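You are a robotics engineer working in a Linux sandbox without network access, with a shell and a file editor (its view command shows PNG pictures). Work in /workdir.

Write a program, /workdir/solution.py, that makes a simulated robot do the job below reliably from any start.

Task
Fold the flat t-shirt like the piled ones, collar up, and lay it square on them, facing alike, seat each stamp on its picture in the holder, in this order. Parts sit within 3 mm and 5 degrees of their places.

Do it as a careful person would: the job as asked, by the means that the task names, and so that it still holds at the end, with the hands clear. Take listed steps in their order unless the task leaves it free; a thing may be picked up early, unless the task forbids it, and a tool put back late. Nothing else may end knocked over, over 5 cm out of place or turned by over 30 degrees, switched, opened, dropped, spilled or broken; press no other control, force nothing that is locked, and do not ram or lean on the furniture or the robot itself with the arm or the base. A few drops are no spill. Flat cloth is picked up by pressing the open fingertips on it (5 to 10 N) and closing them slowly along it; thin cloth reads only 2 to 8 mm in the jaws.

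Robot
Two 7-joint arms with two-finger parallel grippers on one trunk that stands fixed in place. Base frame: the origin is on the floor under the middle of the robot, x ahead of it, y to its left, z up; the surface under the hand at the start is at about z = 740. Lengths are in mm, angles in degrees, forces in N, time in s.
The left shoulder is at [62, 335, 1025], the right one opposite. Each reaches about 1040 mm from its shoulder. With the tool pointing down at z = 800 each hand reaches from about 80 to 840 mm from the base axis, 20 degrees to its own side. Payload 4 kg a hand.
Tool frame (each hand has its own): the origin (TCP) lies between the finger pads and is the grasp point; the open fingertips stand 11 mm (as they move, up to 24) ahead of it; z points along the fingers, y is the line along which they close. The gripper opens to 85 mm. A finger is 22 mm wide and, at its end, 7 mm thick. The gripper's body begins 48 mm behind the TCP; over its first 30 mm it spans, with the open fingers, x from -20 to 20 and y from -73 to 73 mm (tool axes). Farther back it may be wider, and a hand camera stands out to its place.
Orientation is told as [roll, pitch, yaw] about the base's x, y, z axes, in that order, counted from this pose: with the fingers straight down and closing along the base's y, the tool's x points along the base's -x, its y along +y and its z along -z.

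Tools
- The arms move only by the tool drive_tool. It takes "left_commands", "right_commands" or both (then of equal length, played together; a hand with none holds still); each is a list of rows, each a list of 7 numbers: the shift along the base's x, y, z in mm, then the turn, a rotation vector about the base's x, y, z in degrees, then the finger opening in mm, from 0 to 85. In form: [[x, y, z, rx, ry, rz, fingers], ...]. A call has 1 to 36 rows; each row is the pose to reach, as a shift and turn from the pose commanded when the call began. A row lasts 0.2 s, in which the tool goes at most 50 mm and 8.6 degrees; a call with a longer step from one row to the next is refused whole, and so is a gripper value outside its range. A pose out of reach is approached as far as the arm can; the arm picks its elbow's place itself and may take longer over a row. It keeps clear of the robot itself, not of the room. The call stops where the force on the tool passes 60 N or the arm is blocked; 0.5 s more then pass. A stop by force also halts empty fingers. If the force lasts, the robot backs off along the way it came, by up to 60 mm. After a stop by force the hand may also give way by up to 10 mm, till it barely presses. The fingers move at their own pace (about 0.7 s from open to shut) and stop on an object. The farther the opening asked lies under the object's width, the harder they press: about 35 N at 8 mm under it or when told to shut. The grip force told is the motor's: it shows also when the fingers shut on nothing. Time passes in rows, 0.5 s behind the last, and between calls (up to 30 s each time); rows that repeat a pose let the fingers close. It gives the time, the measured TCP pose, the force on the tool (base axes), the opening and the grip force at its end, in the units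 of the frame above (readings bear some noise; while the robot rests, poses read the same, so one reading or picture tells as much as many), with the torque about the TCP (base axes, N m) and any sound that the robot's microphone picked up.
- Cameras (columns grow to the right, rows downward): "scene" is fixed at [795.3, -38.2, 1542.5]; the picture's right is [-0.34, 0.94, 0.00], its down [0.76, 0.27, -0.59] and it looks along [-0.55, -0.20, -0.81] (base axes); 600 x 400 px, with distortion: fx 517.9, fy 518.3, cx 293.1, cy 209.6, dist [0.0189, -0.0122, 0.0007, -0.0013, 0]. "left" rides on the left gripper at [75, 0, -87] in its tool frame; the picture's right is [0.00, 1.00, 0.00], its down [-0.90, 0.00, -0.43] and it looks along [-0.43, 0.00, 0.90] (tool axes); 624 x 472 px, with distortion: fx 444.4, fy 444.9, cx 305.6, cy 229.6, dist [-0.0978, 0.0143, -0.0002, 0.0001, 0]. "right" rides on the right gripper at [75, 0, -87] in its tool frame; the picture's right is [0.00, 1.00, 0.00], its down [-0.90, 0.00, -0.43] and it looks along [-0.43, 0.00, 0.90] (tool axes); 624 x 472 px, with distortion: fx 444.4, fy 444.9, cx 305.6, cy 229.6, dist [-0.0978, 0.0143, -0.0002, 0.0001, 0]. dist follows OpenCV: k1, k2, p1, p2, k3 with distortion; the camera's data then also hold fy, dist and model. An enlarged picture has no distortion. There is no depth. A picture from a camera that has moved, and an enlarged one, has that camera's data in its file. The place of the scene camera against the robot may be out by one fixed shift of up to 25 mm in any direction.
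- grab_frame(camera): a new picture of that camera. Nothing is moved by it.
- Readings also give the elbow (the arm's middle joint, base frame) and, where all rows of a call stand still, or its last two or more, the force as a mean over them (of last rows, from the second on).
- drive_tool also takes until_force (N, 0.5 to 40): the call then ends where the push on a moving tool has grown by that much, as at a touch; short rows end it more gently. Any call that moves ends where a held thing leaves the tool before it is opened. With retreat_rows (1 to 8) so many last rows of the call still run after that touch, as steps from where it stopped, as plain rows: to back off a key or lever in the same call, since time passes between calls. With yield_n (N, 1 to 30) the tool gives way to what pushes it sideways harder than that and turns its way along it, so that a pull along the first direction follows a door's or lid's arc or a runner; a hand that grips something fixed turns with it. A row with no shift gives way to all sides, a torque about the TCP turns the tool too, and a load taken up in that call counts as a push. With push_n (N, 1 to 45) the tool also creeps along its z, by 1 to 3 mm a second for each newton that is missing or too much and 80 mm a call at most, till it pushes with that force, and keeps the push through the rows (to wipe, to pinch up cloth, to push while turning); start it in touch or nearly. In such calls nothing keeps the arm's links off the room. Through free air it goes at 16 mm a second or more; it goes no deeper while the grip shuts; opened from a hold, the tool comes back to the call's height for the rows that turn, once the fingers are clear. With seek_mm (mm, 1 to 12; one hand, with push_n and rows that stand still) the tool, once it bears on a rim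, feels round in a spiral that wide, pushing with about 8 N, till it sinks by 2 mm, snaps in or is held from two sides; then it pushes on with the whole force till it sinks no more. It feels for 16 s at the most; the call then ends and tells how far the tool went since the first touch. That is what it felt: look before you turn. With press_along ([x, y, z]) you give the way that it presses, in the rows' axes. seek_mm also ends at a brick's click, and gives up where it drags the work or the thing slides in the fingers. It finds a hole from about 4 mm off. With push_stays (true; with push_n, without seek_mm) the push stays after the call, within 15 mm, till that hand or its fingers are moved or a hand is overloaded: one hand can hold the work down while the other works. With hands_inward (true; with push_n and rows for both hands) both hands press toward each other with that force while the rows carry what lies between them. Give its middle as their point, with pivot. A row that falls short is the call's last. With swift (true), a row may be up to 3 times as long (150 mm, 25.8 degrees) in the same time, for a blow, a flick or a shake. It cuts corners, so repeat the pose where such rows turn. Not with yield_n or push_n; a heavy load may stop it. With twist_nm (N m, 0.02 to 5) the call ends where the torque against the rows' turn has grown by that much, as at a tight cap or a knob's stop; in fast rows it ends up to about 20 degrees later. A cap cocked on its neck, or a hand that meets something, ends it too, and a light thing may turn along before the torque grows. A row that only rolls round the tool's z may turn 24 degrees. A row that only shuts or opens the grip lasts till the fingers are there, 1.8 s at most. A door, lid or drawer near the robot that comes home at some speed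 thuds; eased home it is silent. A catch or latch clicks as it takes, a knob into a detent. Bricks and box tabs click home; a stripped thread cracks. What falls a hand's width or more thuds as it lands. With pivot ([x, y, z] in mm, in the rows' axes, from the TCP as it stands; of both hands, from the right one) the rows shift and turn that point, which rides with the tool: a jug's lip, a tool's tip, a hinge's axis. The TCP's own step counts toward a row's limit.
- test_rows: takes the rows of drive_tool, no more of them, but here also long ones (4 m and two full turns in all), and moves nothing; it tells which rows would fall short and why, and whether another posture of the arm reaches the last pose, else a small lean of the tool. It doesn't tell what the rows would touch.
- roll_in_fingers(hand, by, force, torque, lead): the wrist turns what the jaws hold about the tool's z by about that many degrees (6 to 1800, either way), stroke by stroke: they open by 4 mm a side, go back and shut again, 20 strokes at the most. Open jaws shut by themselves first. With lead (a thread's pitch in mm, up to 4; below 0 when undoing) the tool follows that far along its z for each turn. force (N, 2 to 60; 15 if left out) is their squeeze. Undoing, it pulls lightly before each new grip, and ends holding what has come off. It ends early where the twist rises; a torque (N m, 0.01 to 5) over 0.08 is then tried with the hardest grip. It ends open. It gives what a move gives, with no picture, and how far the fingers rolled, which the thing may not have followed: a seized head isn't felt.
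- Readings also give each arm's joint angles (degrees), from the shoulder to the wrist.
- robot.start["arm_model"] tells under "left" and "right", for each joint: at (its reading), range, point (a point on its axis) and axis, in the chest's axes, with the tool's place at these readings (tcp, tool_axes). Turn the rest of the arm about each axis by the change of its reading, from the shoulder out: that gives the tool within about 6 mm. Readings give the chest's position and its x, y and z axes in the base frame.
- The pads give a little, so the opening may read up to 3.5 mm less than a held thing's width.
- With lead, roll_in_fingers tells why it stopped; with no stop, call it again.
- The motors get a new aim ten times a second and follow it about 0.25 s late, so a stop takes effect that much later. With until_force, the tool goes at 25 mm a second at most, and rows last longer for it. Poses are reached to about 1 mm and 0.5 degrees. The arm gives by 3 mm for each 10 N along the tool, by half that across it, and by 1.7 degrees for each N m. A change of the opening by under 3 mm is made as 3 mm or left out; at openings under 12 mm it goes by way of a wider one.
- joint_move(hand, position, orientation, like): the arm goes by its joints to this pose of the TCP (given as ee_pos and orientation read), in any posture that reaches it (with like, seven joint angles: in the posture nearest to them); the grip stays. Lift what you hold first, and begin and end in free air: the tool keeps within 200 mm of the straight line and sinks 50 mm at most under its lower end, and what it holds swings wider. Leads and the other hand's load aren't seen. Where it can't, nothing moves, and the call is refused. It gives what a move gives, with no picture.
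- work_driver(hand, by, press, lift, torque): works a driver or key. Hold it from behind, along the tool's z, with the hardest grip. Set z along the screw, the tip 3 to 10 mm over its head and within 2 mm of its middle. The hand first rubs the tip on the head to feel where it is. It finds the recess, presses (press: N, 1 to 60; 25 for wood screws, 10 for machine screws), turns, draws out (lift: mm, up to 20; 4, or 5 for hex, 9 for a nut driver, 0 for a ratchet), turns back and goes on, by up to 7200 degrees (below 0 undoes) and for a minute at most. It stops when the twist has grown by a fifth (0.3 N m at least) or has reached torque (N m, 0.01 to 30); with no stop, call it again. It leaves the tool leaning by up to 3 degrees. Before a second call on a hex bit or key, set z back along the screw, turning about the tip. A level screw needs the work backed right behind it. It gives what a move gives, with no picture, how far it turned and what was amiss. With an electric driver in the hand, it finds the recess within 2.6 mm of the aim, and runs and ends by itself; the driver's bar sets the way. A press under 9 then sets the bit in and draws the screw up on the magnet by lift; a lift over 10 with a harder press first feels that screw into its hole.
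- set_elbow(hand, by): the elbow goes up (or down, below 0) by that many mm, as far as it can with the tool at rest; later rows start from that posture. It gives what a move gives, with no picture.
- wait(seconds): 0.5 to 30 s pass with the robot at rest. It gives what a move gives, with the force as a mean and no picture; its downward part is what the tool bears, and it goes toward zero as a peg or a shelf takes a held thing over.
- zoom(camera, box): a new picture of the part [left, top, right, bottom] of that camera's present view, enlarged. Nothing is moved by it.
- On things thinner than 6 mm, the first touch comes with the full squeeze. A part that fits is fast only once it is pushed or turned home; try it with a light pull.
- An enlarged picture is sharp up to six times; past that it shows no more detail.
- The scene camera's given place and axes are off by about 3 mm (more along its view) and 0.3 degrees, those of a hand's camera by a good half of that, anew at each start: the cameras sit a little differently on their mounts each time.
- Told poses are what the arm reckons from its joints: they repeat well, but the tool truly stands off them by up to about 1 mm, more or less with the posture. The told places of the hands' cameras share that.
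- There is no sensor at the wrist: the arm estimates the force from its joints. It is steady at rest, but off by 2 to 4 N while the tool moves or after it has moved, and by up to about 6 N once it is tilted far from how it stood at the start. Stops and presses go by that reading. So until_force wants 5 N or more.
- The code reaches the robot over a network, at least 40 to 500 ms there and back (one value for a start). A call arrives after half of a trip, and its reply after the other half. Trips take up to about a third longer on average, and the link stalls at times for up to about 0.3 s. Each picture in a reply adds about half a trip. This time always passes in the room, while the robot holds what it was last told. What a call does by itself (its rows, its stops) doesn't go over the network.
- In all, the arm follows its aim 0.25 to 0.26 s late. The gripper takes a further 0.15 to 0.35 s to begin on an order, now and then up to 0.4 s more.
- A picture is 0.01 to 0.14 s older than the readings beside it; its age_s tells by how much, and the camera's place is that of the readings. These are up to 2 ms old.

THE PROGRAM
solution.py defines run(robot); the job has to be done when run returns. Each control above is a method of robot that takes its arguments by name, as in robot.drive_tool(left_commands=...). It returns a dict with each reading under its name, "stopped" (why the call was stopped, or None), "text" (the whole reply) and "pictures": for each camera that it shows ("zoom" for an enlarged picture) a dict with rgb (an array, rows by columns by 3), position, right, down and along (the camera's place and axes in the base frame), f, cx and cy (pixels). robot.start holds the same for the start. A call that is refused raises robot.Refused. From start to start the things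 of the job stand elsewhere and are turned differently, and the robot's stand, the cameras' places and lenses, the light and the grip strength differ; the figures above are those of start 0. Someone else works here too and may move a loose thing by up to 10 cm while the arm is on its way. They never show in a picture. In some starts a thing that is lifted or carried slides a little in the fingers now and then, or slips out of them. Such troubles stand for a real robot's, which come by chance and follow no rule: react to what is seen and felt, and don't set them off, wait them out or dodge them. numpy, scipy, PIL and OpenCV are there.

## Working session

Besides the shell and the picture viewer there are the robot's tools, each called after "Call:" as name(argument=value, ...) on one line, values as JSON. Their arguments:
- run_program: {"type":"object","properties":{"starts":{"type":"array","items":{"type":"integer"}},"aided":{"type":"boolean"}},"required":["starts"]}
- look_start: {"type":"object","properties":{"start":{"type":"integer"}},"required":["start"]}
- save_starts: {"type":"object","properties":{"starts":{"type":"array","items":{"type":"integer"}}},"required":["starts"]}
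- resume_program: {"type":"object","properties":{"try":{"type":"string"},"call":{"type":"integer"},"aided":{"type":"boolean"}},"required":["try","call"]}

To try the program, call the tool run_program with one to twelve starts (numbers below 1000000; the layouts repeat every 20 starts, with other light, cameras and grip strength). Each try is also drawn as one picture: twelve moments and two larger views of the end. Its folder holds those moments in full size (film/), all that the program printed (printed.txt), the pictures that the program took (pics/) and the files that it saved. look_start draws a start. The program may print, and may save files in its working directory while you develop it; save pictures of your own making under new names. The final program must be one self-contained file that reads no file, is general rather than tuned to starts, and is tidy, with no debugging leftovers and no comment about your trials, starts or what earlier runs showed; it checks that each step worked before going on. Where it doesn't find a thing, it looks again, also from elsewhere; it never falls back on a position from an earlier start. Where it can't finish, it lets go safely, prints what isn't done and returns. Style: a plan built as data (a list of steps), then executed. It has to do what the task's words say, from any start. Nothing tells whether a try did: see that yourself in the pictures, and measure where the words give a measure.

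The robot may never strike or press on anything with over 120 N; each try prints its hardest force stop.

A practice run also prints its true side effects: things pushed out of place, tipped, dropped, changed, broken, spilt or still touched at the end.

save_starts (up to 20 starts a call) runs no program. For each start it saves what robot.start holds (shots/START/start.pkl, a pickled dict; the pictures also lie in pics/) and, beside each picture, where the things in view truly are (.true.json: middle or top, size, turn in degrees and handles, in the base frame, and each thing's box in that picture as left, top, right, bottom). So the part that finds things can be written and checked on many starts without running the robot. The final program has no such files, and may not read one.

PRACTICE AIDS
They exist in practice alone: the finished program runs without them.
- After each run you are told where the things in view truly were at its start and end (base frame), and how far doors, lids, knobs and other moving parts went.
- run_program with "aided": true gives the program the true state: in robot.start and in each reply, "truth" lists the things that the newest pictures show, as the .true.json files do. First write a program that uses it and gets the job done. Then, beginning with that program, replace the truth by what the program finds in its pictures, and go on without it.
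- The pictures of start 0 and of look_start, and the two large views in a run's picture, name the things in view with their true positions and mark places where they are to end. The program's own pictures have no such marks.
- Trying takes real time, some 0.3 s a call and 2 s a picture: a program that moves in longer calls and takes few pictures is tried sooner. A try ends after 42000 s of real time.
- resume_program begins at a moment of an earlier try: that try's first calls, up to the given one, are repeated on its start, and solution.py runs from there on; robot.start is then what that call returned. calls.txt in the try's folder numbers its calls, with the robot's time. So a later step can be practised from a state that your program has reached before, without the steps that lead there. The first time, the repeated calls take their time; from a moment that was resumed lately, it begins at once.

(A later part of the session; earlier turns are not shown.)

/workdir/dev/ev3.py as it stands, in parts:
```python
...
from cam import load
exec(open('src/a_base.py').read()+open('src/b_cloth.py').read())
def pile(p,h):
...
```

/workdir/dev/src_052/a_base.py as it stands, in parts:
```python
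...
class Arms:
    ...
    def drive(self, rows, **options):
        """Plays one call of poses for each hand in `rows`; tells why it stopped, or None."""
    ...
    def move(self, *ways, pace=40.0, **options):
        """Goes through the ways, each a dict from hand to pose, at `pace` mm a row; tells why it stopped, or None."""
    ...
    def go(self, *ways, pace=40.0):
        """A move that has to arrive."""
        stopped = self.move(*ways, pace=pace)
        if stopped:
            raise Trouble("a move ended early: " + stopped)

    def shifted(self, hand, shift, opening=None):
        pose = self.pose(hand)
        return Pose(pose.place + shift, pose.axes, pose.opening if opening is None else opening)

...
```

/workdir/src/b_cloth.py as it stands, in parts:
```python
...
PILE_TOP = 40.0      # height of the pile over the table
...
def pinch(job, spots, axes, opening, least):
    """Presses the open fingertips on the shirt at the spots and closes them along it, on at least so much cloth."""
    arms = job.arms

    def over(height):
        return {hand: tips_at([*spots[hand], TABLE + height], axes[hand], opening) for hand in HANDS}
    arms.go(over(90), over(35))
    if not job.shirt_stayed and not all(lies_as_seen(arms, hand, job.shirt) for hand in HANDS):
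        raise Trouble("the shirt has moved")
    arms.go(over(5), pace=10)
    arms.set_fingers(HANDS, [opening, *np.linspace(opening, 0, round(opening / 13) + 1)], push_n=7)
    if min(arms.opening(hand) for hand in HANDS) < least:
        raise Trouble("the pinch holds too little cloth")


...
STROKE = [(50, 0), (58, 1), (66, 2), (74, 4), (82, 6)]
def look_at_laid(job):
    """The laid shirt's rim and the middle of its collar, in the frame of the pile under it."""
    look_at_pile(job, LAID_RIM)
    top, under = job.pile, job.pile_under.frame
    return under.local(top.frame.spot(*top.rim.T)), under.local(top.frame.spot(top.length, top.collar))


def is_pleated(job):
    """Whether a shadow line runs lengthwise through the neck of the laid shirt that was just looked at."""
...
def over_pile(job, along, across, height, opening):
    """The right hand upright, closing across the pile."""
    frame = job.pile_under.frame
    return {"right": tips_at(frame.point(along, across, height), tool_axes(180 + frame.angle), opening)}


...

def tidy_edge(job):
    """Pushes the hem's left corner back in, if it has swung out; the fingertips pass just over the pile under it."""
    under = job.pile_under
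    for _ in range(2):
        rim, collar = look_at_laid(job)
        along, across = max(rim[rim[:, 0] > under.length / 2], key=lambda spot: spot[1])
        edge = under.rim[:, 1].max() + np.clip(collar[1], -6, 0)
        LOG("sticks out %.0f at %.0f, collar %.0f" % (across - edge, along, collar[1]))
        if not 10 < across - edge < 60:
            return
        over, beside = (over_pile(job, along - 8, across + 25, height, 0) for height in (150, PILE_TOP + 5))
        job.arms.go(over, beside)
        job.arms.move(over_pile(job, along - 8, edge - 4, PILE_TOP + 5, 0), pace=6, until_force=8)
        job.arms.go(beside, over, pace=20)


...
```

View /workdir/dev/c.jpg

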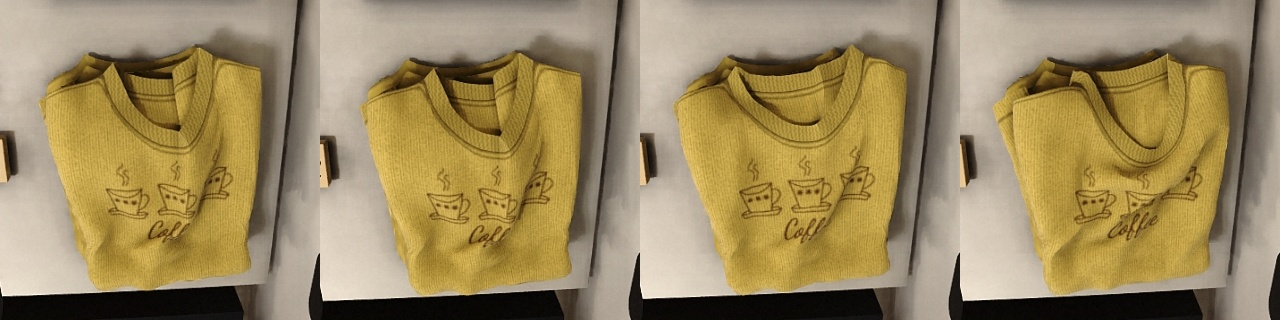

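```bash
cd /workdir && python3 - <<'E'
p='src/b_cloth.py'; s=open(p).read()
old=s[s.index('    arms = job.arms\n    for _ in range(2):\n        _, collar = look_at_laid(job)'):s.index('def tidy_edge')]
new='''    arms = job.arms
    _, collar = look_at_laid(job)
    if np.abs(collar - [job.pile_under.length, 0]).max() > 35 or not is_pleated(job):
        return
    for along in collar[0] - np.array([26, 95]):
        arms.go(*(over_pile(job, along, collar[1], height, 50) for height in (150, PILE_TOP + 32)))
        arms.move(over_pile(job, along, collar[1], PILE_TOP - 4, 50), pace=5, until_force=5)
        arms.drive({"right": [arms.shifted("right", [0, 0, -sink], opening) for opening, sink in STROKE]}, push_n=4)
        arms.go({"right": arms.shifted("right", [0, 0, 90])}, pace=20)


'''
s=s.replace(old,new); open(p,'w').write(s)
E
./build.sh && awk 'length>120' solution.py | wc -l; grep -c LOG solution.py; cat src/a_base.py
```

```text
0
0
"""Fold a t-shirt onto its pile, then seat three stamps in their holder.

Lengths are in mm and angles in degrees, in the robot's base frame.
"""
import contextlib
import math
from collections import namedtuple

import cv2
import numpy as np
from scipy import ndimage, optimize
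from scipy.spatial.transform import Rotation

HANDS = ("left", "right")
TABLE = 740.0        # height of the table top
FINGERTIP = 24.0     # the shut fingertips stand this far ahead of the TCP
WRIST = 310.0        # the wrist lies this far behind it
CAMERA_MOUNT = np.array([75.0, 0.0, -87.0])
CAMERA_TILT = 25.0   # with this lean of the tool its camera looks straight down
DOWN = np.diag([-1.0, 1.0, -1.0])
PARK = {"left": np.array([480.0, 200.0, 1080.0]), "right": np.array([450.0, -260.0, 1060.0])}
POSTURE = {"left": [12, 18, -8, 85, 0, 78, -20], "right": [48, 18, 46, 91, -10, 78, 0]}


class Trouble(Exception):
    """A step cannot be finished."""


# ---------------------------------------------------------------- geometry

Pose = namedtuple("Pose", "place axes opening")


def heading(angle):
    return np.array([math.cos(math.radians(angle)), math.sin(math.radians(angle))])


def bearing(vector):
    return math.degrees(math.atan2(vector[1], vector[0]))


def wrapped(angle, period=360.0):
    return (angle + period / 2) % period - period / 2


def leaning(lean):
    """The rotation that swings downward fingers toward the level vector `lean`, by its length."""
    return Rotation.from_rotvec([lean[1], -lean[0], 0.0], degrees=True).as_matrix()


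def tool_axes(yaw, lean=(0.0, 0.0)):
    return leaning(lean) @ Rotation.from_euler("z", yaw, degrees=True).as_matrix() @ DOWN


def attitude(axes):
    """Yaw and lean of tool axes."""
    level = axes[:2, 2]
    lean = level / max(np.linalg.norm(level), 1e-9) * math.degrees(math.acos(np.clip(-axes[2, 2], -1, 1)))
    return np.array([bearing(-(leaning(lean).T @ axes)[:2, 0]), *lean])


def tips_at(point, axes, opening):
    """The pose that has the lowest corner of the fingertips at the height of `point`."""
    corner = np.array([0.0, 0.0, 11.0 * abs(axes[2, 0])])
    return Pose(np.asarray(point, float) + corner - FINGERTIP * axes[:, 2], axes, opening)


def camera_on(spot, eye, height):
    """The pose that has a hand's camera at `height` over the spot `eye`, looking at `spot`, picture top ahead."""
    aim = np.degrees(np.arctan2(np.subtract(spot, eye), height))
    axes = tool_axes(180, [CAMERA_TILT + aim[0], aim[1]])
    return Pose(np.array([*eye, TABLE + height]) - axes @ CAMERA_MOUNT, axes, 85.0)


class Frame:
    """Level axes: `along` points at the angle, `across` to the left of it."""

    def __init__(self, origin, angle):
        self.origin, self.angle = np.array(origin, float), angle
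        self.along, self.across = heading(angle), heading(angle + 90)

    def spot(self, along, across):
        return self.origin + np.multiply.outer(along, self.along) + np.multiply.outer(across, self.across)

    def point(self, along, across, height):
        return np.array([*self.spot(along, across), TABLE + height])

    def local(self, spots):
        return (np.asarray(spots)[..., :2] - self.origin) @ np.array([self.along, self.across]).T


# ---------------------------------------------------------------- the arms

class Arms:
    """Moves the hands through poses and keeps the latest readings."""

    def __init__(self, robot):
        self.robot, self.readings = robot, robot.start
        self.asked = {hand: 85.0 for hand in HANDS}

    def pose(self, hand):
        turn = Rotation.from_euler("xyz", self.readings[hand + "_orientation"], degrees=True)
        return Pose(np.array(self.readings[hand + "_ee_pos"], float), turn.as_matrix() @ DOWN, self.asked[hand])

    def tips(self, hand):
        pose = self.pose(hand)
        return pose.place + FINGERTIP * pose.axes[:, 2]

    def opening(self, hand):
        return self.readings[hand + "_opening"]

    def picture(self, camera):
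        reply = self.robot.grab_frame(camera=camera)
        self.readings = {**self.readings, **reply}
        return reply["pictures"][camera]

    def zoom(self, picture, camera, points):
        """An enlarged picture of the part of `picture` that holds the points."""
        pixels = project(picture, points).reshape(-1, 2)
        corners = np.clip([pixels.min(0), pixels.max(0)], 0, picture["rgb"].shape[1::-1])
        return self.robot.zoom(camera=camera, box=corners.round().astype(int).ravel().tolist())["pictures"]["zoom"]

    def drive(self, rows, **options):
        """Plays one call of poses for each hand in `rows`; tells why it stopped, or None."""
        commands = {}
        for hand, poses in rows.items():
            start = self.pose(hand)
            commands[hand + "_commands"] = [
                [*(pose.place - start.place).tolist(),
                 *Rotation.from_matrix(pose.axes @ start.axes.T).as_rotvec(degrees=True).tolist(),
                 float(pose.opening)] for pose in poses]
            self.asked[hand] = poses[-1].opening
        self.readings = self.robot.drive_tool(**commands, **options)
        return self.readings["stopped"]

    def rows_through(self, ways, pace):
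        hands = [hand for hand in HANDS if any(hand in way for way in ways)]
        last = {hand: self.pose(hand) for hand in hands}
        rows = {hand: [] for hand in hands}
        for way in ways:
            goal = {**last, **way}
            shifts = {hand: goal[hand].place - last[hand].place for hand in hands}
            turns = {hand: wrapped(attitude(goal[hand].axes) - attitude(last[hand].axes)) for hand in hands}
            count = max(1, *(math.ceil(np.linalg.norm(shift) / pace) for shift in shifts.values()),
                        *(math.ceil(np.linalg.norm(turn) / 7.0) for turn in turns.values()))
            for hand in hands:
                for share in np.arange(1, count + 1) / count:
                    yaw, *lean = attitude(last[hand].axes) + share * turns[hand]
                    rows[hand].append(Pose(last[hand].place + share * shifts[hand], tool_axes(yaw, lean),
                                           goal[hand].opening))
            last = goal
        return rows

    def move(self, *ways, pace=40.0, **options):
        """Goes through the ways, each a dict from hand to pose, at `pace` mm a row; tells why it stopped, or None."""
        rows = self.rows_through(ways, pace)
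        count = len(next(iter(rows.values())))
        for first in range(0, count, 36):
            part = {hand: poses[first:first + 36] for hand, poses in rows.items()}
            stopped = self.drive(part, **options)
            if stopped:
                return stopped
            if any(self.miss(hand, poses[-1]) > 12 for hand, poses in part.items()):
                return "a hand fell short of its aim"
        return None

    def miss(self, hand, pose):
        return np.linalg.norm(self.pose(hand).place - pose.place)

    def go(self, *ways, pace=40.0):
        """A move that has to arrive."""
        stopped = self.move(*ways, pace=pace)
        if stopped:
            raise Trouble("a move ended early: " + stopped)

    def shifted(self, hand, shift, opening=None):
        pose = self.pose(hand)
        return Pose(pose.place + shift, pose.axes, pose.opening if opening is None else opening)

    def set_fingers(self, hands, openings, **options):
        """Takes the fingers through the openings while the hands stand still."""
        return self.drive({hand: [self.shifted(hand, 0.0, opening) for opening in openings] for hand in hands},
                          **options)

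    def unwind(self, hand):
        """Takes an arm to its usual posture, with the camera outward and the elbow to the room."""
        self.readings = self.robot.joint_move(hand=hand, position=PARK[hand].tolist(), orientation=[0, 0, 180],
                                              like=POSTURE[hand])

    def take_posture(self):
        """Brings the hands away from the wall, then unwinds the arms."""
        self.go({hand: Pose(PARK[hand], self.pose(hand).axes, 85.0) for hand in HANDS})
        for hand in HANDS:
            self.unwind(hand)

    def rise(self):
        """Raises hands that are low straight up, clear of all that lies on the table."""
        rises = {hand: TABLE + 180 - self.tips(hand)[2] for hand in HANDS}
        if max(rises.values()) > 0:
            self.move({hand: self.shifted(hand, [0, 0, rise]) for hand, rise in rises.items() if rise > 0}, pace=25)

    def let_go(self):
        """Lowers shut hands till what they hold is borne, opens them and raises them."""
        shut = [hand for hand in HANDS if self.asked[hand] < 40]
        if shut:
            drop = min(self.tips(hand)[2] for hand in shut) - TABLE - 8
            if drop > 0:
                self.move({hand: self.shifted(hand, [0, 0, -drop]) for hand in shut}, pace=5, until_force=6)
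            self.set_fingers(shut, [max(self.opening(hand) for hand in shut) + 15])
        self.rise()

    def park(self):
        self.rise()
        self.go({hand: Pose(PARK[hand], tool_axes(250), 85.0) for hand in HANDS})


# ---------------------------------------------------------------- pictures

def project(picture, points):
    """Columns and rows at which points show in a picture; far outside it for points out of view."""
    offset = np.asarray(points, float) - picture["position"]
    depth = np.maximum(offset @ picture["along"], 1e-6)
    x, y = offset @ picture["right"] / depth, offset @ picture["down"] / depth
    k1, k2, p1, p2, k3 = picture.get("dist", np.zeros(5))
    r2 = x * x + y * y
    gain = 1 + r2 * (k1 + r2 * (k2 + r2 * k3))
    column = picture["f"] * (x * gain + 2 * p1 * x * y + p2 * (r2 + 2 * x * x)) + picture["cx"]
    row = picture.get("fy", picture["f"]) * (y * gain + p1 * (r2 + 2 * y * y) + 2 * p2 * x * y) + picture["cy"]
    return np.where((r2 < 1.5)[..., None], np.stack([column, row], -1), -1e4)


def back_project(picture, pixels, height):
    """The spots, at a height over the table, that pixels show."""
    lens = np.array([[picture["f"], 0, picture["cx"]], [0, picture.get("fy", picture["f"]), picture["cy"]], [0, 0, 1]])
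    flat = cv2.undistortPoints(np.array(pixels, float).reshape(-1, 1, 2), lens,
                               np.array(picture.get("dist", np.zeros(5)), float)).reshape(-1, 2)
    rays = flat[:, :1] * picture["right"] + flat[:, 1:] * picture["down"] + picture["along"]
    return (picture["position"] + rays * (TABLE + height - picture["position"][2]) / rays[:, 2:])[:, :2]


def sample(picture, layer, points):
    """Values of a picture-sized layer at an array of points; zero out of view."""
    return ndimage.map_coordinates(layer, np.moveaxis(project(picture, points), -1, 0)[::-1], order=1)


Colours = namedtuple("Colours", "yellow warm lit hidden")


def colours(picture, blur=1.0):
    """How much yellower and warmer than the table each pixel is, and which ones the open black fingers hide."""
    red, green, blue = (cv2.GaussianBlur(picture["rgb"].astype(np.float32), (0, 0), blur) + 4).transpose(2, 0, 1)
    yellow, warm = (2 * green - red - blue) / green, (red - blue) / green
    bright = np.maximum(np.maximum(red, green), blue)
    lit = bright > 0.3 * np.percentile(bright, 90)
    table = lit & (yellow < 0.22) & (np.abs(warm - 0.1) < 0.4)
    if table.sum() > 500:
        yellow, warm = yellow - np.median(yellow[table]), warm - np.median(warm[table])
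    rows, columns = np.indices(lit.shape) / np.reshape(lit.shape, (2, 1, 1))
    fingers = (rows > 0.58) & (np.abs(columns - 0.5) > 0.22)
    labels, _ = ndimage.label(ndimage.binary_opening(fingers & ~lit & (np.abs(warm) < 0.35), iterations=3))
    hidden = np.isin(labels, labels[-1][labels[-1] > 0])
    return Colours(yellow, warm, lit, hidden)


Blob = namedtuple("Blob", "rim area middle cut")   # cut: pixels of its rim at a finger or the picture's border


def blobs(picture, mask, hidden, height, least_area):
    """The patches of a mask as seen at a height over the table, largest first."""
    unseen = ndimage.binary_dilation(np.pad(hidden[1:-1, 1:-1], 1, constant_values=True), iterations=4)
    found = []
    for contour in cv2.findContours(mask.astype(np.uint8), cv2.RETR_EXTERNAL, cv2.CHAIN_APPROX_NONE)[0]:
        if len(contour) < 30:
            continue
        rim = back_project(picture, contour, height)
        moments = cv2.moments(rim.astype(np.float32))
        if moments["m00"] > least_area:
            middle = np.array([moments["m10"], moments["m01"]]) / moments["m00"]
            found.append(Blob(rim, moments["m00"], middle, unseen[contour[:, 0, 1], contour[:, 0, 0]].sum()))
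    return sorted(found, key=lambda blob: -blob.area)


def edge_angle(rim, reach=8):
    """The angle, within 45 degrees of the x axis, that most of a rim runs along or across."""
    chords = np.roll(rim, -reach, 0) - np.roll(rim, reach, 0)
    angles = np.degrees(np.arctan2(chords[:, 1], chords[:, 0]))
    trials = np.arange(-45, 45, 0.25)
    votes = np.exp(-(wrapped(angles[:, None] - trials, 90) / 5) ** 2).sum(0)
    return float(trials[votes.argmax()])
```

```bash
cd /workdir && sed -n 1,300p src/c_stamps.py
```

```text
# ---------------------------------------------------------------- seeing stamps

STAMP_SIDE, STAMP_TOP = 45.0, 19.0   # side of a stamp's pictured top, and its height over the table
LABEL_SIDE, LABEL_TOP = 40.0, 7.5    # the same for the picture on a pocket's floor
SEATED_TOP = LABEL_TOP + STAMP_TOP
HOLDER_TOP, HOLDER_SIDES, POCKET_PITCH = 15.0, (68.0, 192.0), 62.0
PATCH = np.stack(np.meshgrid(*[np.linspace(-0.41, 0.41, 75)] * 2, indexing="ij"), -1)
FIT_RANGE = np.array([8.0, 8.0, 45.0, 20.0, 45.0, 45.0])
TILT_COST = 0.015
SURE = 0.65                          # a drawing is recognised from this likeness on


class Face(namedtuple("Face", "x y height angle pitch roll", defaults=[0.0, 0.0])):
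    """Where a square picture lies: its middle, the way its top points, and its tilts."""

    @property
    def spot(self):
        return np.array([self.x, self.y])

    @property
    def place(self):
        return np.array([self.x, self.y, TABLE + self.height])

    @property
    def axes(self):
        return Rotation.from_euler("ZYX", self[3:], degrees=True).as_matrix()

    @property
    def tilt(self):
        return math.hypot(self.pitch, self.roll)

    def points(self, offsets):
        return self.place + np.asarray(offsets) @ self.axes[:, :2].T

    def seen_at(self, height, picture):
        """The level face at a known height on the same line of sight."""
        x, y = back_project(picture, project(picture, self.place), height)[0]
        return Face(x, y, height, self.angle)

    def settled(self, height, picture):
        """The level face at a known height if this one lies about so, or else itself."""
        return self.seen_at(height, picture) if self.tilt < 3.5 and abs(self.height - height) < 9 else self

    def twin(self, picture):
        """The face that is tilted the other way to the line of sight, and so looks nearly the same."""
        sight = picture["position"] - self.place
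        axes = (np.eye(3) - 2 * np.outer(sight, sight) / (sight @ sight)) @ self.axes * [1, 1, -1]
        return Face(*self[:3], *Rotation.from_matrix(axes).as_euler("ZYX", degrees=True))


def ink(picture, place, blur=0.7):
    """How much darker than its ground each pixel is, for fine lines as far off as `place`."""
    scale = picture["f"] / max((place - picture["position"]) @ picture["along"], 80.0)
    grey = cv2.GaussianBlur(picture["rgb"][..., :2].mean(-1).astype(np.float32), (0, 0), 0.6) + 4
    brush = cv2.getStructuringElement(cv2.MORPH_ELLIPSE, (2 * round(2.5 * scale) + 1,) * 2)
    return cv2.GaussianBlur(1 - grey / cv2.morphologyEx(grey, cv2.MORPH_CLOSE, brush), (0, 0), blur * scale)


def standard(values):
    values = values - values.mean()
    return (values / max(np.linalg.norm(values), 1e-9)).ravel()


def likeness(patch, drawing):
    """The correlation of their fine detail, which tells a written word from a mere edge."""
    patch, drawing = (standard(layer - cv2.GaussianBlur(layer, (0, 0), 4)) for layer in (patch, drawing))
    return patch @ drawing


def agrees(face, other, distance, angle):
    return np.linalg.norm(face.place - other.place) < distance and abs(wrapped(face.angle - other.angle)) < angle


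def search(picture, layer, drawing, side, near, reach, turn):
    """A few different faces, within about `reach` and `turn` of the face `near`, that look most like a drawing."""
    size = 37
    pitch = np.ptp(PATCH) * side / (size - 1)
    template = cv2.resize(drawing, (size, size), interpolation=cv2.INTER_AREA)
    half = round(reach / pitch) + size
    steps = np.arange(-half, half + 1) * pitch
    field = sample(picture, layer, near.points(np.stack(np.meshgrid(steps, steps, indexing="ij"), -1)))
    field += np.random.default_rng(0).normal(0, 0.1 * template.std(), field.shape).astype(np.float32)
    found, best = [], []
    for angle in np.arange(-turn, turn + 1, 6.0):
        turned = cv2.warpAffine(field, cv2.getRotationMatrix2D((half, half), -angle, 1), field.shape,
                                borderMode=cv2.BORDER_REFLECT)
        _, score, _, (column, row) = cv2.minMaxLoc(cv2.matchTemplate(turned, template, cv2.TM_CCOEFF_NORMED))
        face = near._replace(angle=near.angle + angle)
        x, y, _ = face.points((np.array([row, column]) + size // 2 - half) * pitch)
        found.append((score, face._replace(x=x, y=y)))
    for _, face in sorted(found, reverse=True):
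        if not any(agrees(face, other, 15, 15) for other in best):
            best.append(face)
    return best[:6]


def refine(picture, layer, drawing, side, rough):
    """The face, near the face `rough`, on which the layer shows a drawing best."""
    u, v = PATCH[..., 0], PATCH[..., 1]
    shadings = [np.ones_like(drawing)] + [drawing * shade for shade in (1, u, v, u * u, u * v, v * v)]
    basis = np.linalg.qr(np.stack([shading.ravel() for shading in shadings], 1))[0]

    def face(figures):
        """The figures shift the face across the line of sight and along it, turn it and tilt it."""
        x, y, nearer, *turns = (figures - 1) * FIT_RANGE
        place = rough.place + [x, y, 0]
        sight = picture["position"] - place
        return Face(*(place + sight / sight[2] * nearer - [0, 0, TABLE]), *np.add(rough[3:], turns))

    def misfit(figures):
        """What the drawing, however it is shaded, leaves unexplained; a tilt has to earn its place."""
        seen = standard(sample(picture, layer, face(figures).points(PATCH * side)))
        tilts = np.array(face(figures)[4:])
        return np.concatenate([seen - basis @ (basis.T @ seen), TILT_COST * tilts / math.hypot(1, *tilts / 8)])
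    return face(optimize.least_squares(misfit, np.ones(6), diff_step=5e-3, bounds=(0, 2), max_nfev=30).x)


def locate(picture, drawing, side, near, reach, turn, blind=False):
    """Finds a drawing on a square of the given side, apart from the `blind` pixels; None if it is not there.

    It is sought in a blurred picture, which forgives a tilt, and then fitted in the sharp one.
    """
    sharp, soft = (np.where(blind, 0, ink(picture, near.place, blur)) for blur in (0.7, 1.4))
    sketch = cv2.GaussianBlur(drawing, (0, 0), 2.4, borderType=cv2.BORDER_CONSTANT)

    def score(face):
        return likeness(sample(picture, sharp, face.points(PATCH * side)), drawing)
    for rough in search(picture, soft, sketch, side, near, reach, turn):
        face = refine(picture, sharp, drawing, side, refine(picture, soft, sketch, side, rough))
        LOG("score %.2f" % score(face), quiet=True)
        if face.height > 0 and score(face) > SURE:
            twin = face.twin(picture)
            if face.tilt > 10 and twin.tilt < 60:
                return max(face, refine(picture, sharp, drawing, side, twin), key=score)
            return face
    return None


def blue_mask(picture):
    """The pixels that are much bluer than the grey ones."""
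    red, _, blue = (cv2.GaussianBlur(picture["rgb"].astype(np.float32), (0, 0), 0.8) + 4).transpose(2, 0, 1)
    ratio = blue / red
    grey = ratio[(ratio > 0.6) & (ratio < 1.25)]
    return ndimage.binary_opening(ratio > max(1.12, 1.42 * np.median(grey) if grey.size else 0), iterations=1)


def stance(tilt):
    """The height of the middle of a stamp's upper face, when it rests on the table with this tilt."""
    return np.dot(heading(tilt), [STAMP_TOP, STAMP_SIDE / 2])


def rubber_face(picture):
    """The red rubber of a stamp that lies upside down or stands on its edge; None if there is none."""
    seen = colours(picture)
    red = (seen.yellow < -0.8) & (seen.yellow + seen.warm < 0.6) & (seen.warm > 1.0)
    for blob in blobs(picture, red, seen.hidden, STAMP_TOP, 40):
        spot, sides, angle = cv2.minAreaRect(blob.rim.astype(np.float32))
        LOG("rubber", np.round(spot), np.round(sides), round(angle))
        if not blob.cut and 30 < max(sides) < 60:
            tilt = math.degrees(math.acos(min(min(sides) / max(sides) / 0.93, 1.0)))
            face = Face(*spot, STAMP_TOP, angle + 90 * (sides[0] < sides[1]))
            return face.seen_at(stance(tilt), picture)._replace(roll=tilt)
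    return None


class Pocket:
    """A pocket of the holder, with the drawing on its floor and what is known of its stamp."""

    def __init__(self, label, drawing):
        self.label, self.drawing = label, drawing
        self.stamp = None     # the face of it that was last seen
        self.upright = True   # whether that is its drawing, and not its rubber
        self.filled = False


def find_holder(job, offset=(15, 25)):
    """The holder's frame, which points across it and away from the robot, with a picture from `offset` beside it."""
    arms = job.arms
    spots = [job.pile.frame.spot(job.pile.length + 90, 0.0), (600, -300), (760, -300), (620, -80), (380, -120)]
    for spot in spots:
        for _ in range(3):
            eye = np.clip(np.add(spot, offset), [480, -360], [800, 0])
            arms.move({"right": camera_on(eye - [60, 25], eye, 280)})
            picture = arms.picture("right")
            found = blobs(picture, blue_mask(picture), colours(picture).hidden, HOLDER_TOP, 1500)
            if not found:
                break
            spot, sides, angle = cv2.minAreaRect(found[0].rim.astype(np.float32))
            fits = np.abs(np.subtract(sorted(sides), HOLDER_SIDES)).max() < 12
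            if fits and not found[0].cut and np.linalg.norm(spot - eye) < np.linalg.norm(offset) + 50:
                return Frame(spot, wrapped(angle + 90 * (sides[0] > sides[1]), 180)), picture
    raise Trouble("the holder is not to be seen")


def read_holder(job):
    """Takes the drawing on the floor of each pocket from an enlarged picture."""
    for offset in ((15, 25), (45, 10), (-5, 45), (45, 50)):
        frame, picture = find_holder(job, offset)
        picture = job.arms.zoom(picture, "right", [frame.point(along, across, HOLDER_TOP)
                                                   for along in (-45, 45) for across in (-108, 108)])
        blue = blue_mask(picture)
        holes = ndimage.binary_opening(ndimage.binary_fill_holes(blue) & ~blue, iterations=5)
        spots = sorted((blob.middle for blob in blobs(picture, holes, np.zeros_like(blue), LABEL_TOP, 900)),
                       key=lambda spot: frame.local(spot)[1])
        if len(spots) == 3:
            scale = np.linalg.norm(spots[2] - spots[0]) / (2 * POCKET_PITCH)
            labels = [Face(*spot, LABEL_TOP, bearing(spots[2] - spots[0]) - 90) for spot in spots]
            layer = ink(picture, labels[1].place)
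            job.pockets = [Pocket(label, sample(picture, layer, label.points(PATCH * LABEL_SIDE * scale)))
                           for label in labels]
            return
    raise Trouble("the holder's pictures cannot be read")


def place_holder(job, pocket, label):
    """Notes where one pocket's picture lies, and with it the others and the stamps seated on them."""
    for index, other in enumerate(job.pockets):
        x, y, _ = label.points([0, (index - job.pockets.index(pocket)) * POCKET_PITCH])
        other.label = Face(x, y, LABEL_TOP, label.angle)
        if other.filled:
            other.stamp = other.label._replace(height=SEATED_TOP)


def follow_holder(job):
    frame, _ = find_holder(job)
    place_holder(job, job.pockets[1], Face(*frame.origin, LABEL_TOP, frame.angle))


def find_stamps(job, lost=None):
    """Looks over the table till it has seen every stamp, or only the stamp of the pocket `lost`."""
    arms = job.arms
    missing = [pocket for pocket in job.pockets if pocket is lost or not pocket.filled]
    beside = job.pile.frame.spot(job.pile.length / 2 + 20, 185.0)
    for shift in ((0, 0), (200, 0), (200, -130), (-80, 30), (0, 170), (220, 170), (0, -130), (300, -60)):
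        eye = np.clip(beside + shift + [60, 0], [490, -320], [800, 20])
        arms.move({"right": camera_on(eye - [105, 0], eye, 380)})
        picture = arms.picture("right")
        middle, cloth = Face(*(eye - [105, 0]), STAMP_TOP, 0.0), cloth_pixels(picture)
        for pocket in list(missing):
            face = locate(picture, pocket.drawing, STAMP_SIDE, middle, 260, 180, cloth | label_pixels(picture, pocket))
            if face:
                pocket.stamp, pocket.upright = face.settled(STAMP_TOP, picture), True
                missing.remove(pocket)
        if lost in missing and (rubber := rubber_face(picture)):
            lost.stamp, lost.upright = rubber, False
            return
        if not missing or (lost and lost not in missing):
            return
    raise Trouble("a stamp is not to be seen")


def label_pixels(picture, pocket):
    """The pixels of a pocket's own picture, which must not be taken for its stamp."""
    pixels = np.zeros(picture["rgb"].shape[:2], np.uint8)
    corners = pocket.label.points(np.array([(1, 1), (1, -1), (-1, -1), (-1, 1)]) * LABEL_SIDE / 2)
    outline = project(picture, corners)
    if outline.min() > -1000:
        cv2.fillConvexPoly(pixels, outline.round().astype(np.int32), 1)
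    seen = colours(picture)
    return (pixels > 0) & (pixels.any() and np.median(seen.warm[pixels > 0]) < 0.08)


def cloth_pixels(picture):
    return ndimage.binary_opening(ndimage.binary_closing(cloth_mask(colours(picture)), iterations=3), iterations=8)


# ---------------------------------------------------------------- handling stamps

STAMP_OPENING = 57.0   # of the fingers round a stamp
STAMP_GRIP = 36.0      # opening asked to hold one
STAMP_REACH = 22.0     # at a stamp's width the fingertips stand this far ahead of the TCP
GRIP_DEPTH = 12.0      # they reach this far down its sides
LOOK_RISE = 55.0       # height of the fingertips over a face that is measured
CARRY_GAP = 13.0       # a stamp that slips this high over things hardly falls, yet leaves the fingers and drags nothing
TURNED_OVER = Face(570.0, -80.0, 0.0, -90.0, 0.0, 60.0)   # here the arm has room to end a quarter turn
SHOULDER = np.array([62.0, -335.0])
WRIST_ROOM = 280.0     # nearer to the shoulder than this, the wrist makes the elbow swing out to the wall
WRIST_REACH = 715.0    # and it gets no farther than this
NEAR_WALL = 76.0       # this far to the right of the pile's middle, an upright hand comes close to the wall
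MOST_TURN = 34.0       # the wrist follows a stamp that is turned this far to the left


def over_face(face, rise, opening=STAMP_OPENING):
    """The right hand's pose with its fingertips `rise` over a face, closing from its top to its bottom."""
    axes = face.axes @ tool_axes(270)
    return {"right": Pose(face.place + [0, 0, rise] - STAMP_REACH * axes[:, 2], axes, opening)}


def room(job, spots, height=0.0, but=None):
    """How far each spot is from the pile, the holder and the stamps, as far as they stand over `height`."""
    pile, label = job.pile, job.pockets[1].label
    boxes = [(Frame(pile.middle, pile.frame.angle), (pile.length, pile.width(40, 170)), 2 * PILE_TOP),
             (Frame(label.spot, label.angle), HOLDER_SIDES, HOLDER_TOP)]
    boxes += [(Frame(pocket.stamp.spot, pocket.stamp.angle), (STAMP_SIDE, STAMP_SIDE), pocket.stamp.height)
              for pocket in job.pockets if pocket is not but]
    return np.min([np.linalg.norm(np.maximum(np.abs(frame.local(spots)) - np.divide(sides, 2), 0), axis=-1)
                   + (np.inf if top <= height else 0.0) for frame, sides, top in boxes], axis=0)
```

```bash
cd /workdir && sed -n 300,600p src/c_stamps.py
```

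```text
def free_way(job, pocket, start, end):
    """Four spots of a short way that keeps a pocket's stamp off the other things, on which it could tumble."""
    lanes = job.pockets[1].label.y + np.arange(130, 400, 20)
    ways = np.array([[start, (start[0] + leave, lane), (end[0] + arrive, lane), end]
                     for lane in lanes for leave in (0, 40, 80) for arrive in (-80, -40, 0, 40)])
    crowding = np.maximum(70 - room(job, np.linspace(ways[:, :-1], ways[:, 1:], 25), but=pocket), 0) / 10
    lengths = np.linalg.norm(np.diff(ways, axis=1), axis=2)
    return ways[((1 + (crowding ** 2).mean(0)) * lengths).sum(1).argmin()]


def carry_height(job, pocket, way):
    """The height over the table at which the foot of a pocket's stamp clears everything on a way."""
    spots = np.linspace(way[:-1], way[1:], 25)
    return CARRY_GAP + next(height for height in np.arange(HOLDER_TOP, 200)
                            if room(job, spots, height, pocket).min() > 34)


def wall_roll(job, *faces):
    """The roll that keeps the hand off the wall at these faces."""
    return -12 if min(face.y for face in faces) < job.pile.middle[1] - NEAR_WALL else 0


def best_grasp(job, pocket):
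    """The stamp's face, turned by quarters and rolled about the closing line as the arm and the fingers need it."""
    stamp = pocket.stamp
    angle = (stamp.angle - MOST_TURN) % 90 + MOST_TURN - 90

    def cost(grasp):
        pose = over_face(grasp, 0)["right"]
        wrist = np.linalg.norm((pose.place - WRIST * pose.axes[:, 2])[:2] - SHOULDER)
        fingers = grasp.points([(side * (STAMP_OPENING / 2 + 4), edge) for side in (-1, 1) for edge in (-11, 0, 11)])
        gap = room(job, fingers, grasp.height - GRIP_DEPTH + 3, pocket).min()
        slope = abs(stamp.axes[:2, 2] @ heading(grasp.angle))
        left_over = min(abs(wrapped(stamp.angle - grasp.angle + end)) for end in (0, -90)) * pocket.upright
        return (30 * max(7 - gap, 0) + 3 * max(WRIST_ROOM - wrist, wrist - WRIST_REACH, 0) + 400 * slope ** 2
                + abs(grasp.roll - wished) + left_over / 3 + abs(grasp.angle - angle) / 9)
    if pocket.upright:
        rolls, wished = range(-24, 25, 6), wall_roll(job, stamp, pocket.label)
    else:
        rolls, wished = range(-30, 1, 6), TURNED_OVER.roll - 90
    return min((Face(*stamp[:3], angle + turn, 0.0, roll) for turn in (0, -90) for roll in rolls), key=cost)


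def hover(arms, face):
    """Comes to the place from which faces are measured, on a way above all that lies on the table."""
    pose, goal = arms.pose("right"), over_face(face, LOOK_RISE)["right"]
    if np.linalg.norm(pose.place[:2] - face.spot) > 70 or abs(wrapped(attitude(pose.axes)[0] - 270 - face.angle)) > 30:
        level = max(TABLE + 150, goal.place[2])
        arms.go({"right": Pose(np.array([*pose.place[:2], max(level, pose.place[2])]), pose.axes, STAMP_OPENING)},
                {"right": goal._replace(place=np.array([*goal.place[:2], level]))}, {"right": goal})
    else:
        arms.go({"right": goal}, pace=25)


def measure(arms, drawing, side, face, view, height):
    """A face measured from over the face `view`, or None; it is set level at `height` if it shows about so.

    Stamps and pockets are all measured from the same place of the camera, so that its errors cancel.
    """
    hover(arms, view)
    picture = arms.picture("right")
    seen = locate(picture, drawing, side, face, 20, 24, cloth_pixels(picture))
    LOG("measure", seen and np.round(seen, 1))
    return seen and seen.settled(height, picture)


def measure_pocket(job, pocket):
    for _ in range(5):
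        before = pocket.label
        view = before._replace(roll=wall_roll(job, before))
        label = measure(job.arms, pocket.drawing, LABEL_SIDE, before, view, LABEL_TOP)
        if label is None or label.height != LABEL_TOP:
            follow_holder(job)
            continue
        place_holder(job, pocket, label)
        if agrees(label, before, 6, 5):
            return
    raise Trouble("the pocket's picture is not to be seen")


def measure_rubber(arms, face):
    """A stamp's rubber, or None; it is sought from two sides, since it may stand on its edge."""
    arms.rise()
    for shift in (-70, 70):
        eye = np.clip(face.spot + [shift, 0], [440, -340], [800, 20])
        arms.move({"right": camera_on((face.spot + eye) / 2, eye, 300)})
        if rubber := rubber_face(arms.picture("right")):
            return rubber
    return None


def measure_stamp(job, pocket):
    for _ in range(7):
        before = pocket.stamp
        if pocket.upright:
            height = STAMP_TOP if room(job, before.spot, but=pocket) > 0 else SEATED_TOP
            stamp = measure(job.arms, pocket.drawing, STAMP_SIDE, before, best_grasp(job, pocket), height)
        else:
            stamp = measure_rubber(job.arms, before)
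        if stamp is None:
            find_stamps(job, pocket)
            if pocket.stamp.tilt > 20 and agrees(pocket.stamp, before, 6, 5):
                return   # it leans away from the close view, so two views from above have to do
        else:
            pocket.stamp = stamp
            if agrees(stamp, before, 6, 5 if pocket.upright else 360):
                return
    raise Trouble("the stamp is not to be seen from close by")


def is_seated(pocket):
    """Whether the stamp lies level on its pocket's floor, in its place and turned like the picture there."""
    return pocket.stamp.tilt == 0 and agrees(pocket.stamp, pocket.label._replace(height=SEATED_TOP), 7.0, 4.5)


def is_handy(job, pocket):
    """Whether the stamp lies flat on the table so that the hand can take it as it has to be seated."""
    grasp, stamp = best_grasp(job, pocket), pocket.stamp
    return (pocket.upright and stamp.height == STAMP_TOP and grasp.roll == wall_roll(job, pocket.label)
            and abs(wrapped(grasp.angle - stamp.angle)) < 1 and abs(stamp.angle) < 60)


def holds_stamp(arms):
    return arms.asked["right"] == STAMP_GRIP and abs(arms.opening("right") - STAMP_SIDE) < 4


def grip_stamp(arms, grasp):
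    arms.go(over_face(grasp, 18), pace=20)
    corner = 2.5 if grasp.roll else 0.0   # a rolled fingertip reaches lower with its corner
    if arms.move(over_face(grasp, corner - GRIP_DEPTH), pace=10, until_force=8):
        arms.go({"right": arms.shifted("right", [0, 0, 3])})
        if arms.tips("right")[2] > grasp.place[2] - 4:
            raise Trouble("the fingers met something beside the stamp")
    arms.set_fingers(["right"], [STAMP_GRIP])
    if not holds_stamp(arms):
        raise Trouble("the fingers missed the stamp")


def shift_stamp(job, pocket, grasp):
    """Lowers the held stamp on a free spot; an upright one turned toward its pocket's way, any other rolled over."""
    arms, stamp = job.arms, pocket.stamp
    tips, angle = arms.tips("right"), stamp.angle - grasp.angle
    end = min((0, -90), key=lambda end: abs(wrapped(angle + end)))
    goal = Face(*tips[:2], 0.0, end, 0.0, grasp.roll) if pocket.upright else TURNED_OVER
    spots = job.pile.middle + np.mgrid[0:281:20, 180:361:20].reshape(2, -1).T
    under_hand = spots - 60 * over_face(goal, 0)["right"].axes[:2, 2]
    spots = spots[(spots[:, 0] > 380) & (room(job, [spots, under_hand], but=pocket).min(0) > 60)]
    way = free_way(job, pocket, tips[:2], spots[np.linalg.norm(spots - goal.spot, axis=1).argmin()])
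    under_tips = STAMP_SIDE / 2 if stamp.tilt or not pocket.upright else STAMP_TOP - GRIP_DEPTH + 3
    level = max(carry_height(job, pocket, way) + under_tips, tips[2] - TABLE + 8)
    turns = [attitude(arms.pose("right").axes)[0] - 270] * 2 + [goal.angle] * 2
    faces = [Face(*spot, level, turn, 0.0, roll)
             for spot, turn, roll in zip(way, turns, np.linspace(grasp.roll, goal.roll, 4))]
    if not arms.move(*(over_face(face, 0, STAMP_GRIP) for face in faces), pace=25):
        arms.move(over_face(faces[-1], 4 - level, STAMP_GRIP), pace=5, until_force=8)
    pocket.stamp = Face(*arms.tips("right")[:2], STAMP_TOP, wrapped(angle + goal.angle))


def release_stamp(job, pocket, grasp):
    """Sets down a stamp that is still held, and raises the open hand."""
    arms = job.arms
    if holds_stamp(arms):
        shift_stamp(job, pocket, grasp)
    arms.set_fingers(["right"], [STAMP_OPENING])
    arms.move({"right": arms.shifted("right", [0, 0, 45])}, pace=20)
    if not pocket.upright:
        arms.rise()
        arms.unwind("right")


def rigid(place, axes):
    return np.vstack([np.column_stack([axes, place]), [0, 0, 0, 1]])


class Hold:
    """How a stamp sits in the right hand's fingers."""

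    def __init__(self, arms, drawing, stamp):
        """Takes the first view of it, while it still stands on the table and the fingers have centred it."""
        self.arms, self.slid, self.first = arms, 0.0, arms.picture("right")
        seen = locate(self.first, drawing, STAMP_SIDE, stamp, 8, 6)
        if seen is None:
            raise Trouble("another thing is in the fingers")
        closing = heading(stamp.angle)
        self.top = Face(*(stamp.spot + (seen.spot - stamp.spot) @ closing * closing), STAMP_TOP, stamp.angle)
        self.in_tool = np.linalg.inv(self.tool()) @ rigid(self.top.place, self.top.axes)

    def tool(self):
        return rigid(*self.arms.pose("right")[:2])

    def views(self, picture, slides):
        """What a picture shows at the stamp's top, had it slid down by these lengths."""
        layer = ink({**self.first, "rgb": picture["rgb"]}, self.top.place)
        points = self.top.points(PATCH * STAMP_SIDE)
        return np.array([standard(sample(self.first, layer, points - [0, 0, slide])) for slide in slides])

    def look(self):
        """Measures how far the stamp has slid down between the fingers, and gives the picture."""
        picture = self.arms.picture("right")
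        slides = np.arange(-2, GRIP_DEPTH, 0.2)
        scores = self.views(picture, slides) @ self.views(self.first, [0.0])[0]
        LOG("hold %.1f %.2f" % (slides[scores.argmax()], scores.max()))
        if scores.max() < 0.7 or not holds_stamp(self.arms):
            raise Trouble("the stamp has slipped")
        self.slid = slides[scores.argmax()]
        return picture

    def putting(self, face, foot):
        """The hand's pose that holds the stamp level over a face, with its foot at a height over the table."""
        goal = rigid(face._replace(height=foot + STAMP_TOP + self.slid).place, face.axes) @ np.linalg.inv(self.in_tool)
        return {"right": Pose(goal[:3, 3], goal[:3, :3], STAMP_GRIP)}

    def foot(self):
        return (self.tool() @ self.in_tool)[2, 3] - self.slid - STAMP_TOP - TABLE


def holder_in_place(picture, label):
    """Whether the rim beside a pocket, which a held stamp leaves in view, is where it was measured."""
    blue = blue_mask(picture).astype(np.float32)
    rim = label._replace(height=HOLDER_TOP)
    inside = sample(picture, blue, rim.points([(along, 29) for along in (-30, -15, 0, 15, 30)]))
    outside = sample(picture, blue, rim.points([(-39, 29), (39, 29)]))
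    return inside.min() > 0.5 > outside.max()


def carry_stamp(job, pocket, hold):
    """Carries the stamp low, round the other things to the holder's left end, and along it to just over its pocket."""
    arms, stamp, label = job.arms, pocket.stamp, pocket.label
    entry = Face(*label.points([0, (3 - job.pockets.index(pocket)) * POCKET_PITCH + 5])[:2], 0.0, label.angle)
    way = free_way(job, pocket, stamp.spot, entry.spot)
    foot = carry_height(job, pocket, way)
    LOG("way", np.round(way).tolist(), foot)
    arms.go(*(hold.putting(Face(*spot, 0.0, angle), foot)
              for spot, angle in zip(way, [stamp.angle] * 2 + [label.angle] * 2)), pace=25)
    hold.look()
    foot = carry_height(job, pocket, [entry.spot, label.spot])
    arms.go(hold.putting(entry, foot), hold.putting(label, foot), pace=12)
    if not holder_in_place(hold.look(), label):
        raise Trouble("the holder has moved")
    arms.go(hold.putting(label, HOLDER_TOP + 4), pace=10)


def insert_stamp(job, pocket, hold):
    arms = job.arms
    stop = arms.move(hold.putting(pocket.label, LABEL_TOP - 3), pace=3, until_force=8)
    LOG("insert", round(hold.foot(), 1), (stop or "")[:60])
    if hold.foot() > LABEL_TOP + 2.5:
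        arms.set_fingers(["right"], [STAMP_GRIP] * 3, push_n=10, seek_mm=4, press_along=[0, 0, -1])
        LOG("seek", round(hold.foot(), 1), arms.readings["text"][:300])
    if hold.foot() > LABEL_TOP + 3:
        raise Trouble("the stamp does not go into its pocket")
    arms.go({"right": arms.shifted("right", [0, 0, 2 if stop else 4])})
    arms.set_fingers(["right"], [STAMP_OPENING])
    pocket.stamp, pocket.filled = pocket.label._replace(height=SEATED_TOP), True


def seat_stamp(job, index):
    """Takes a stamp to its pocket, or first to a better spot, and looks anew each time till it is seen to sit there."""
    pocket = job.pockets[index]
    for _ in range(12):
        measure_stamp(job, pocket)
        if pocket.filled and not is_seated(pocket):
            follow_holder(job)
            measure_stamp(job, pocket)
            pocket.filled = is_seated(pocket)
        if pocket.filled:
            return
        if is_handy(job, pocket):
            measure_pocket(job, pocket)
            measure_stamp(job, pocket)
        grasp = best_grasp(job, pocket)
        LOG("grasp", np.round(grasp), is_handy(job, pocket))
        try:
            grip_stamp(job.arms, grasp)
            if is_handy(job, pocket):
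                hold = Hold(job.arms, pocket.drawing, pocket.stamp)
                carry_stamp(job, pocket, hold)
                insert_stamp(job, pocket, hold)
        except Trouble as trouble:
            print("trying again:", trouble)
        release_stamp(job, pocket, grasp)
    raise Trouble("the stamp could not be seated")


def check_holder(job):
    """Sees that every stamp still sits in its pocket, and seats any again that does not."""
    for index in reversed(range(len(job.pockets))):
        seat_stamp(job, index)
```

```bash
cd /workdir && cp solution.py dev/clean_065.txt && mkdir -p dev/src_065 && cp src/*.py dev/src_065/ && tail -3 solution.py
```

```text
                job.arms.let_go()
            return
        print("done:", name)
```

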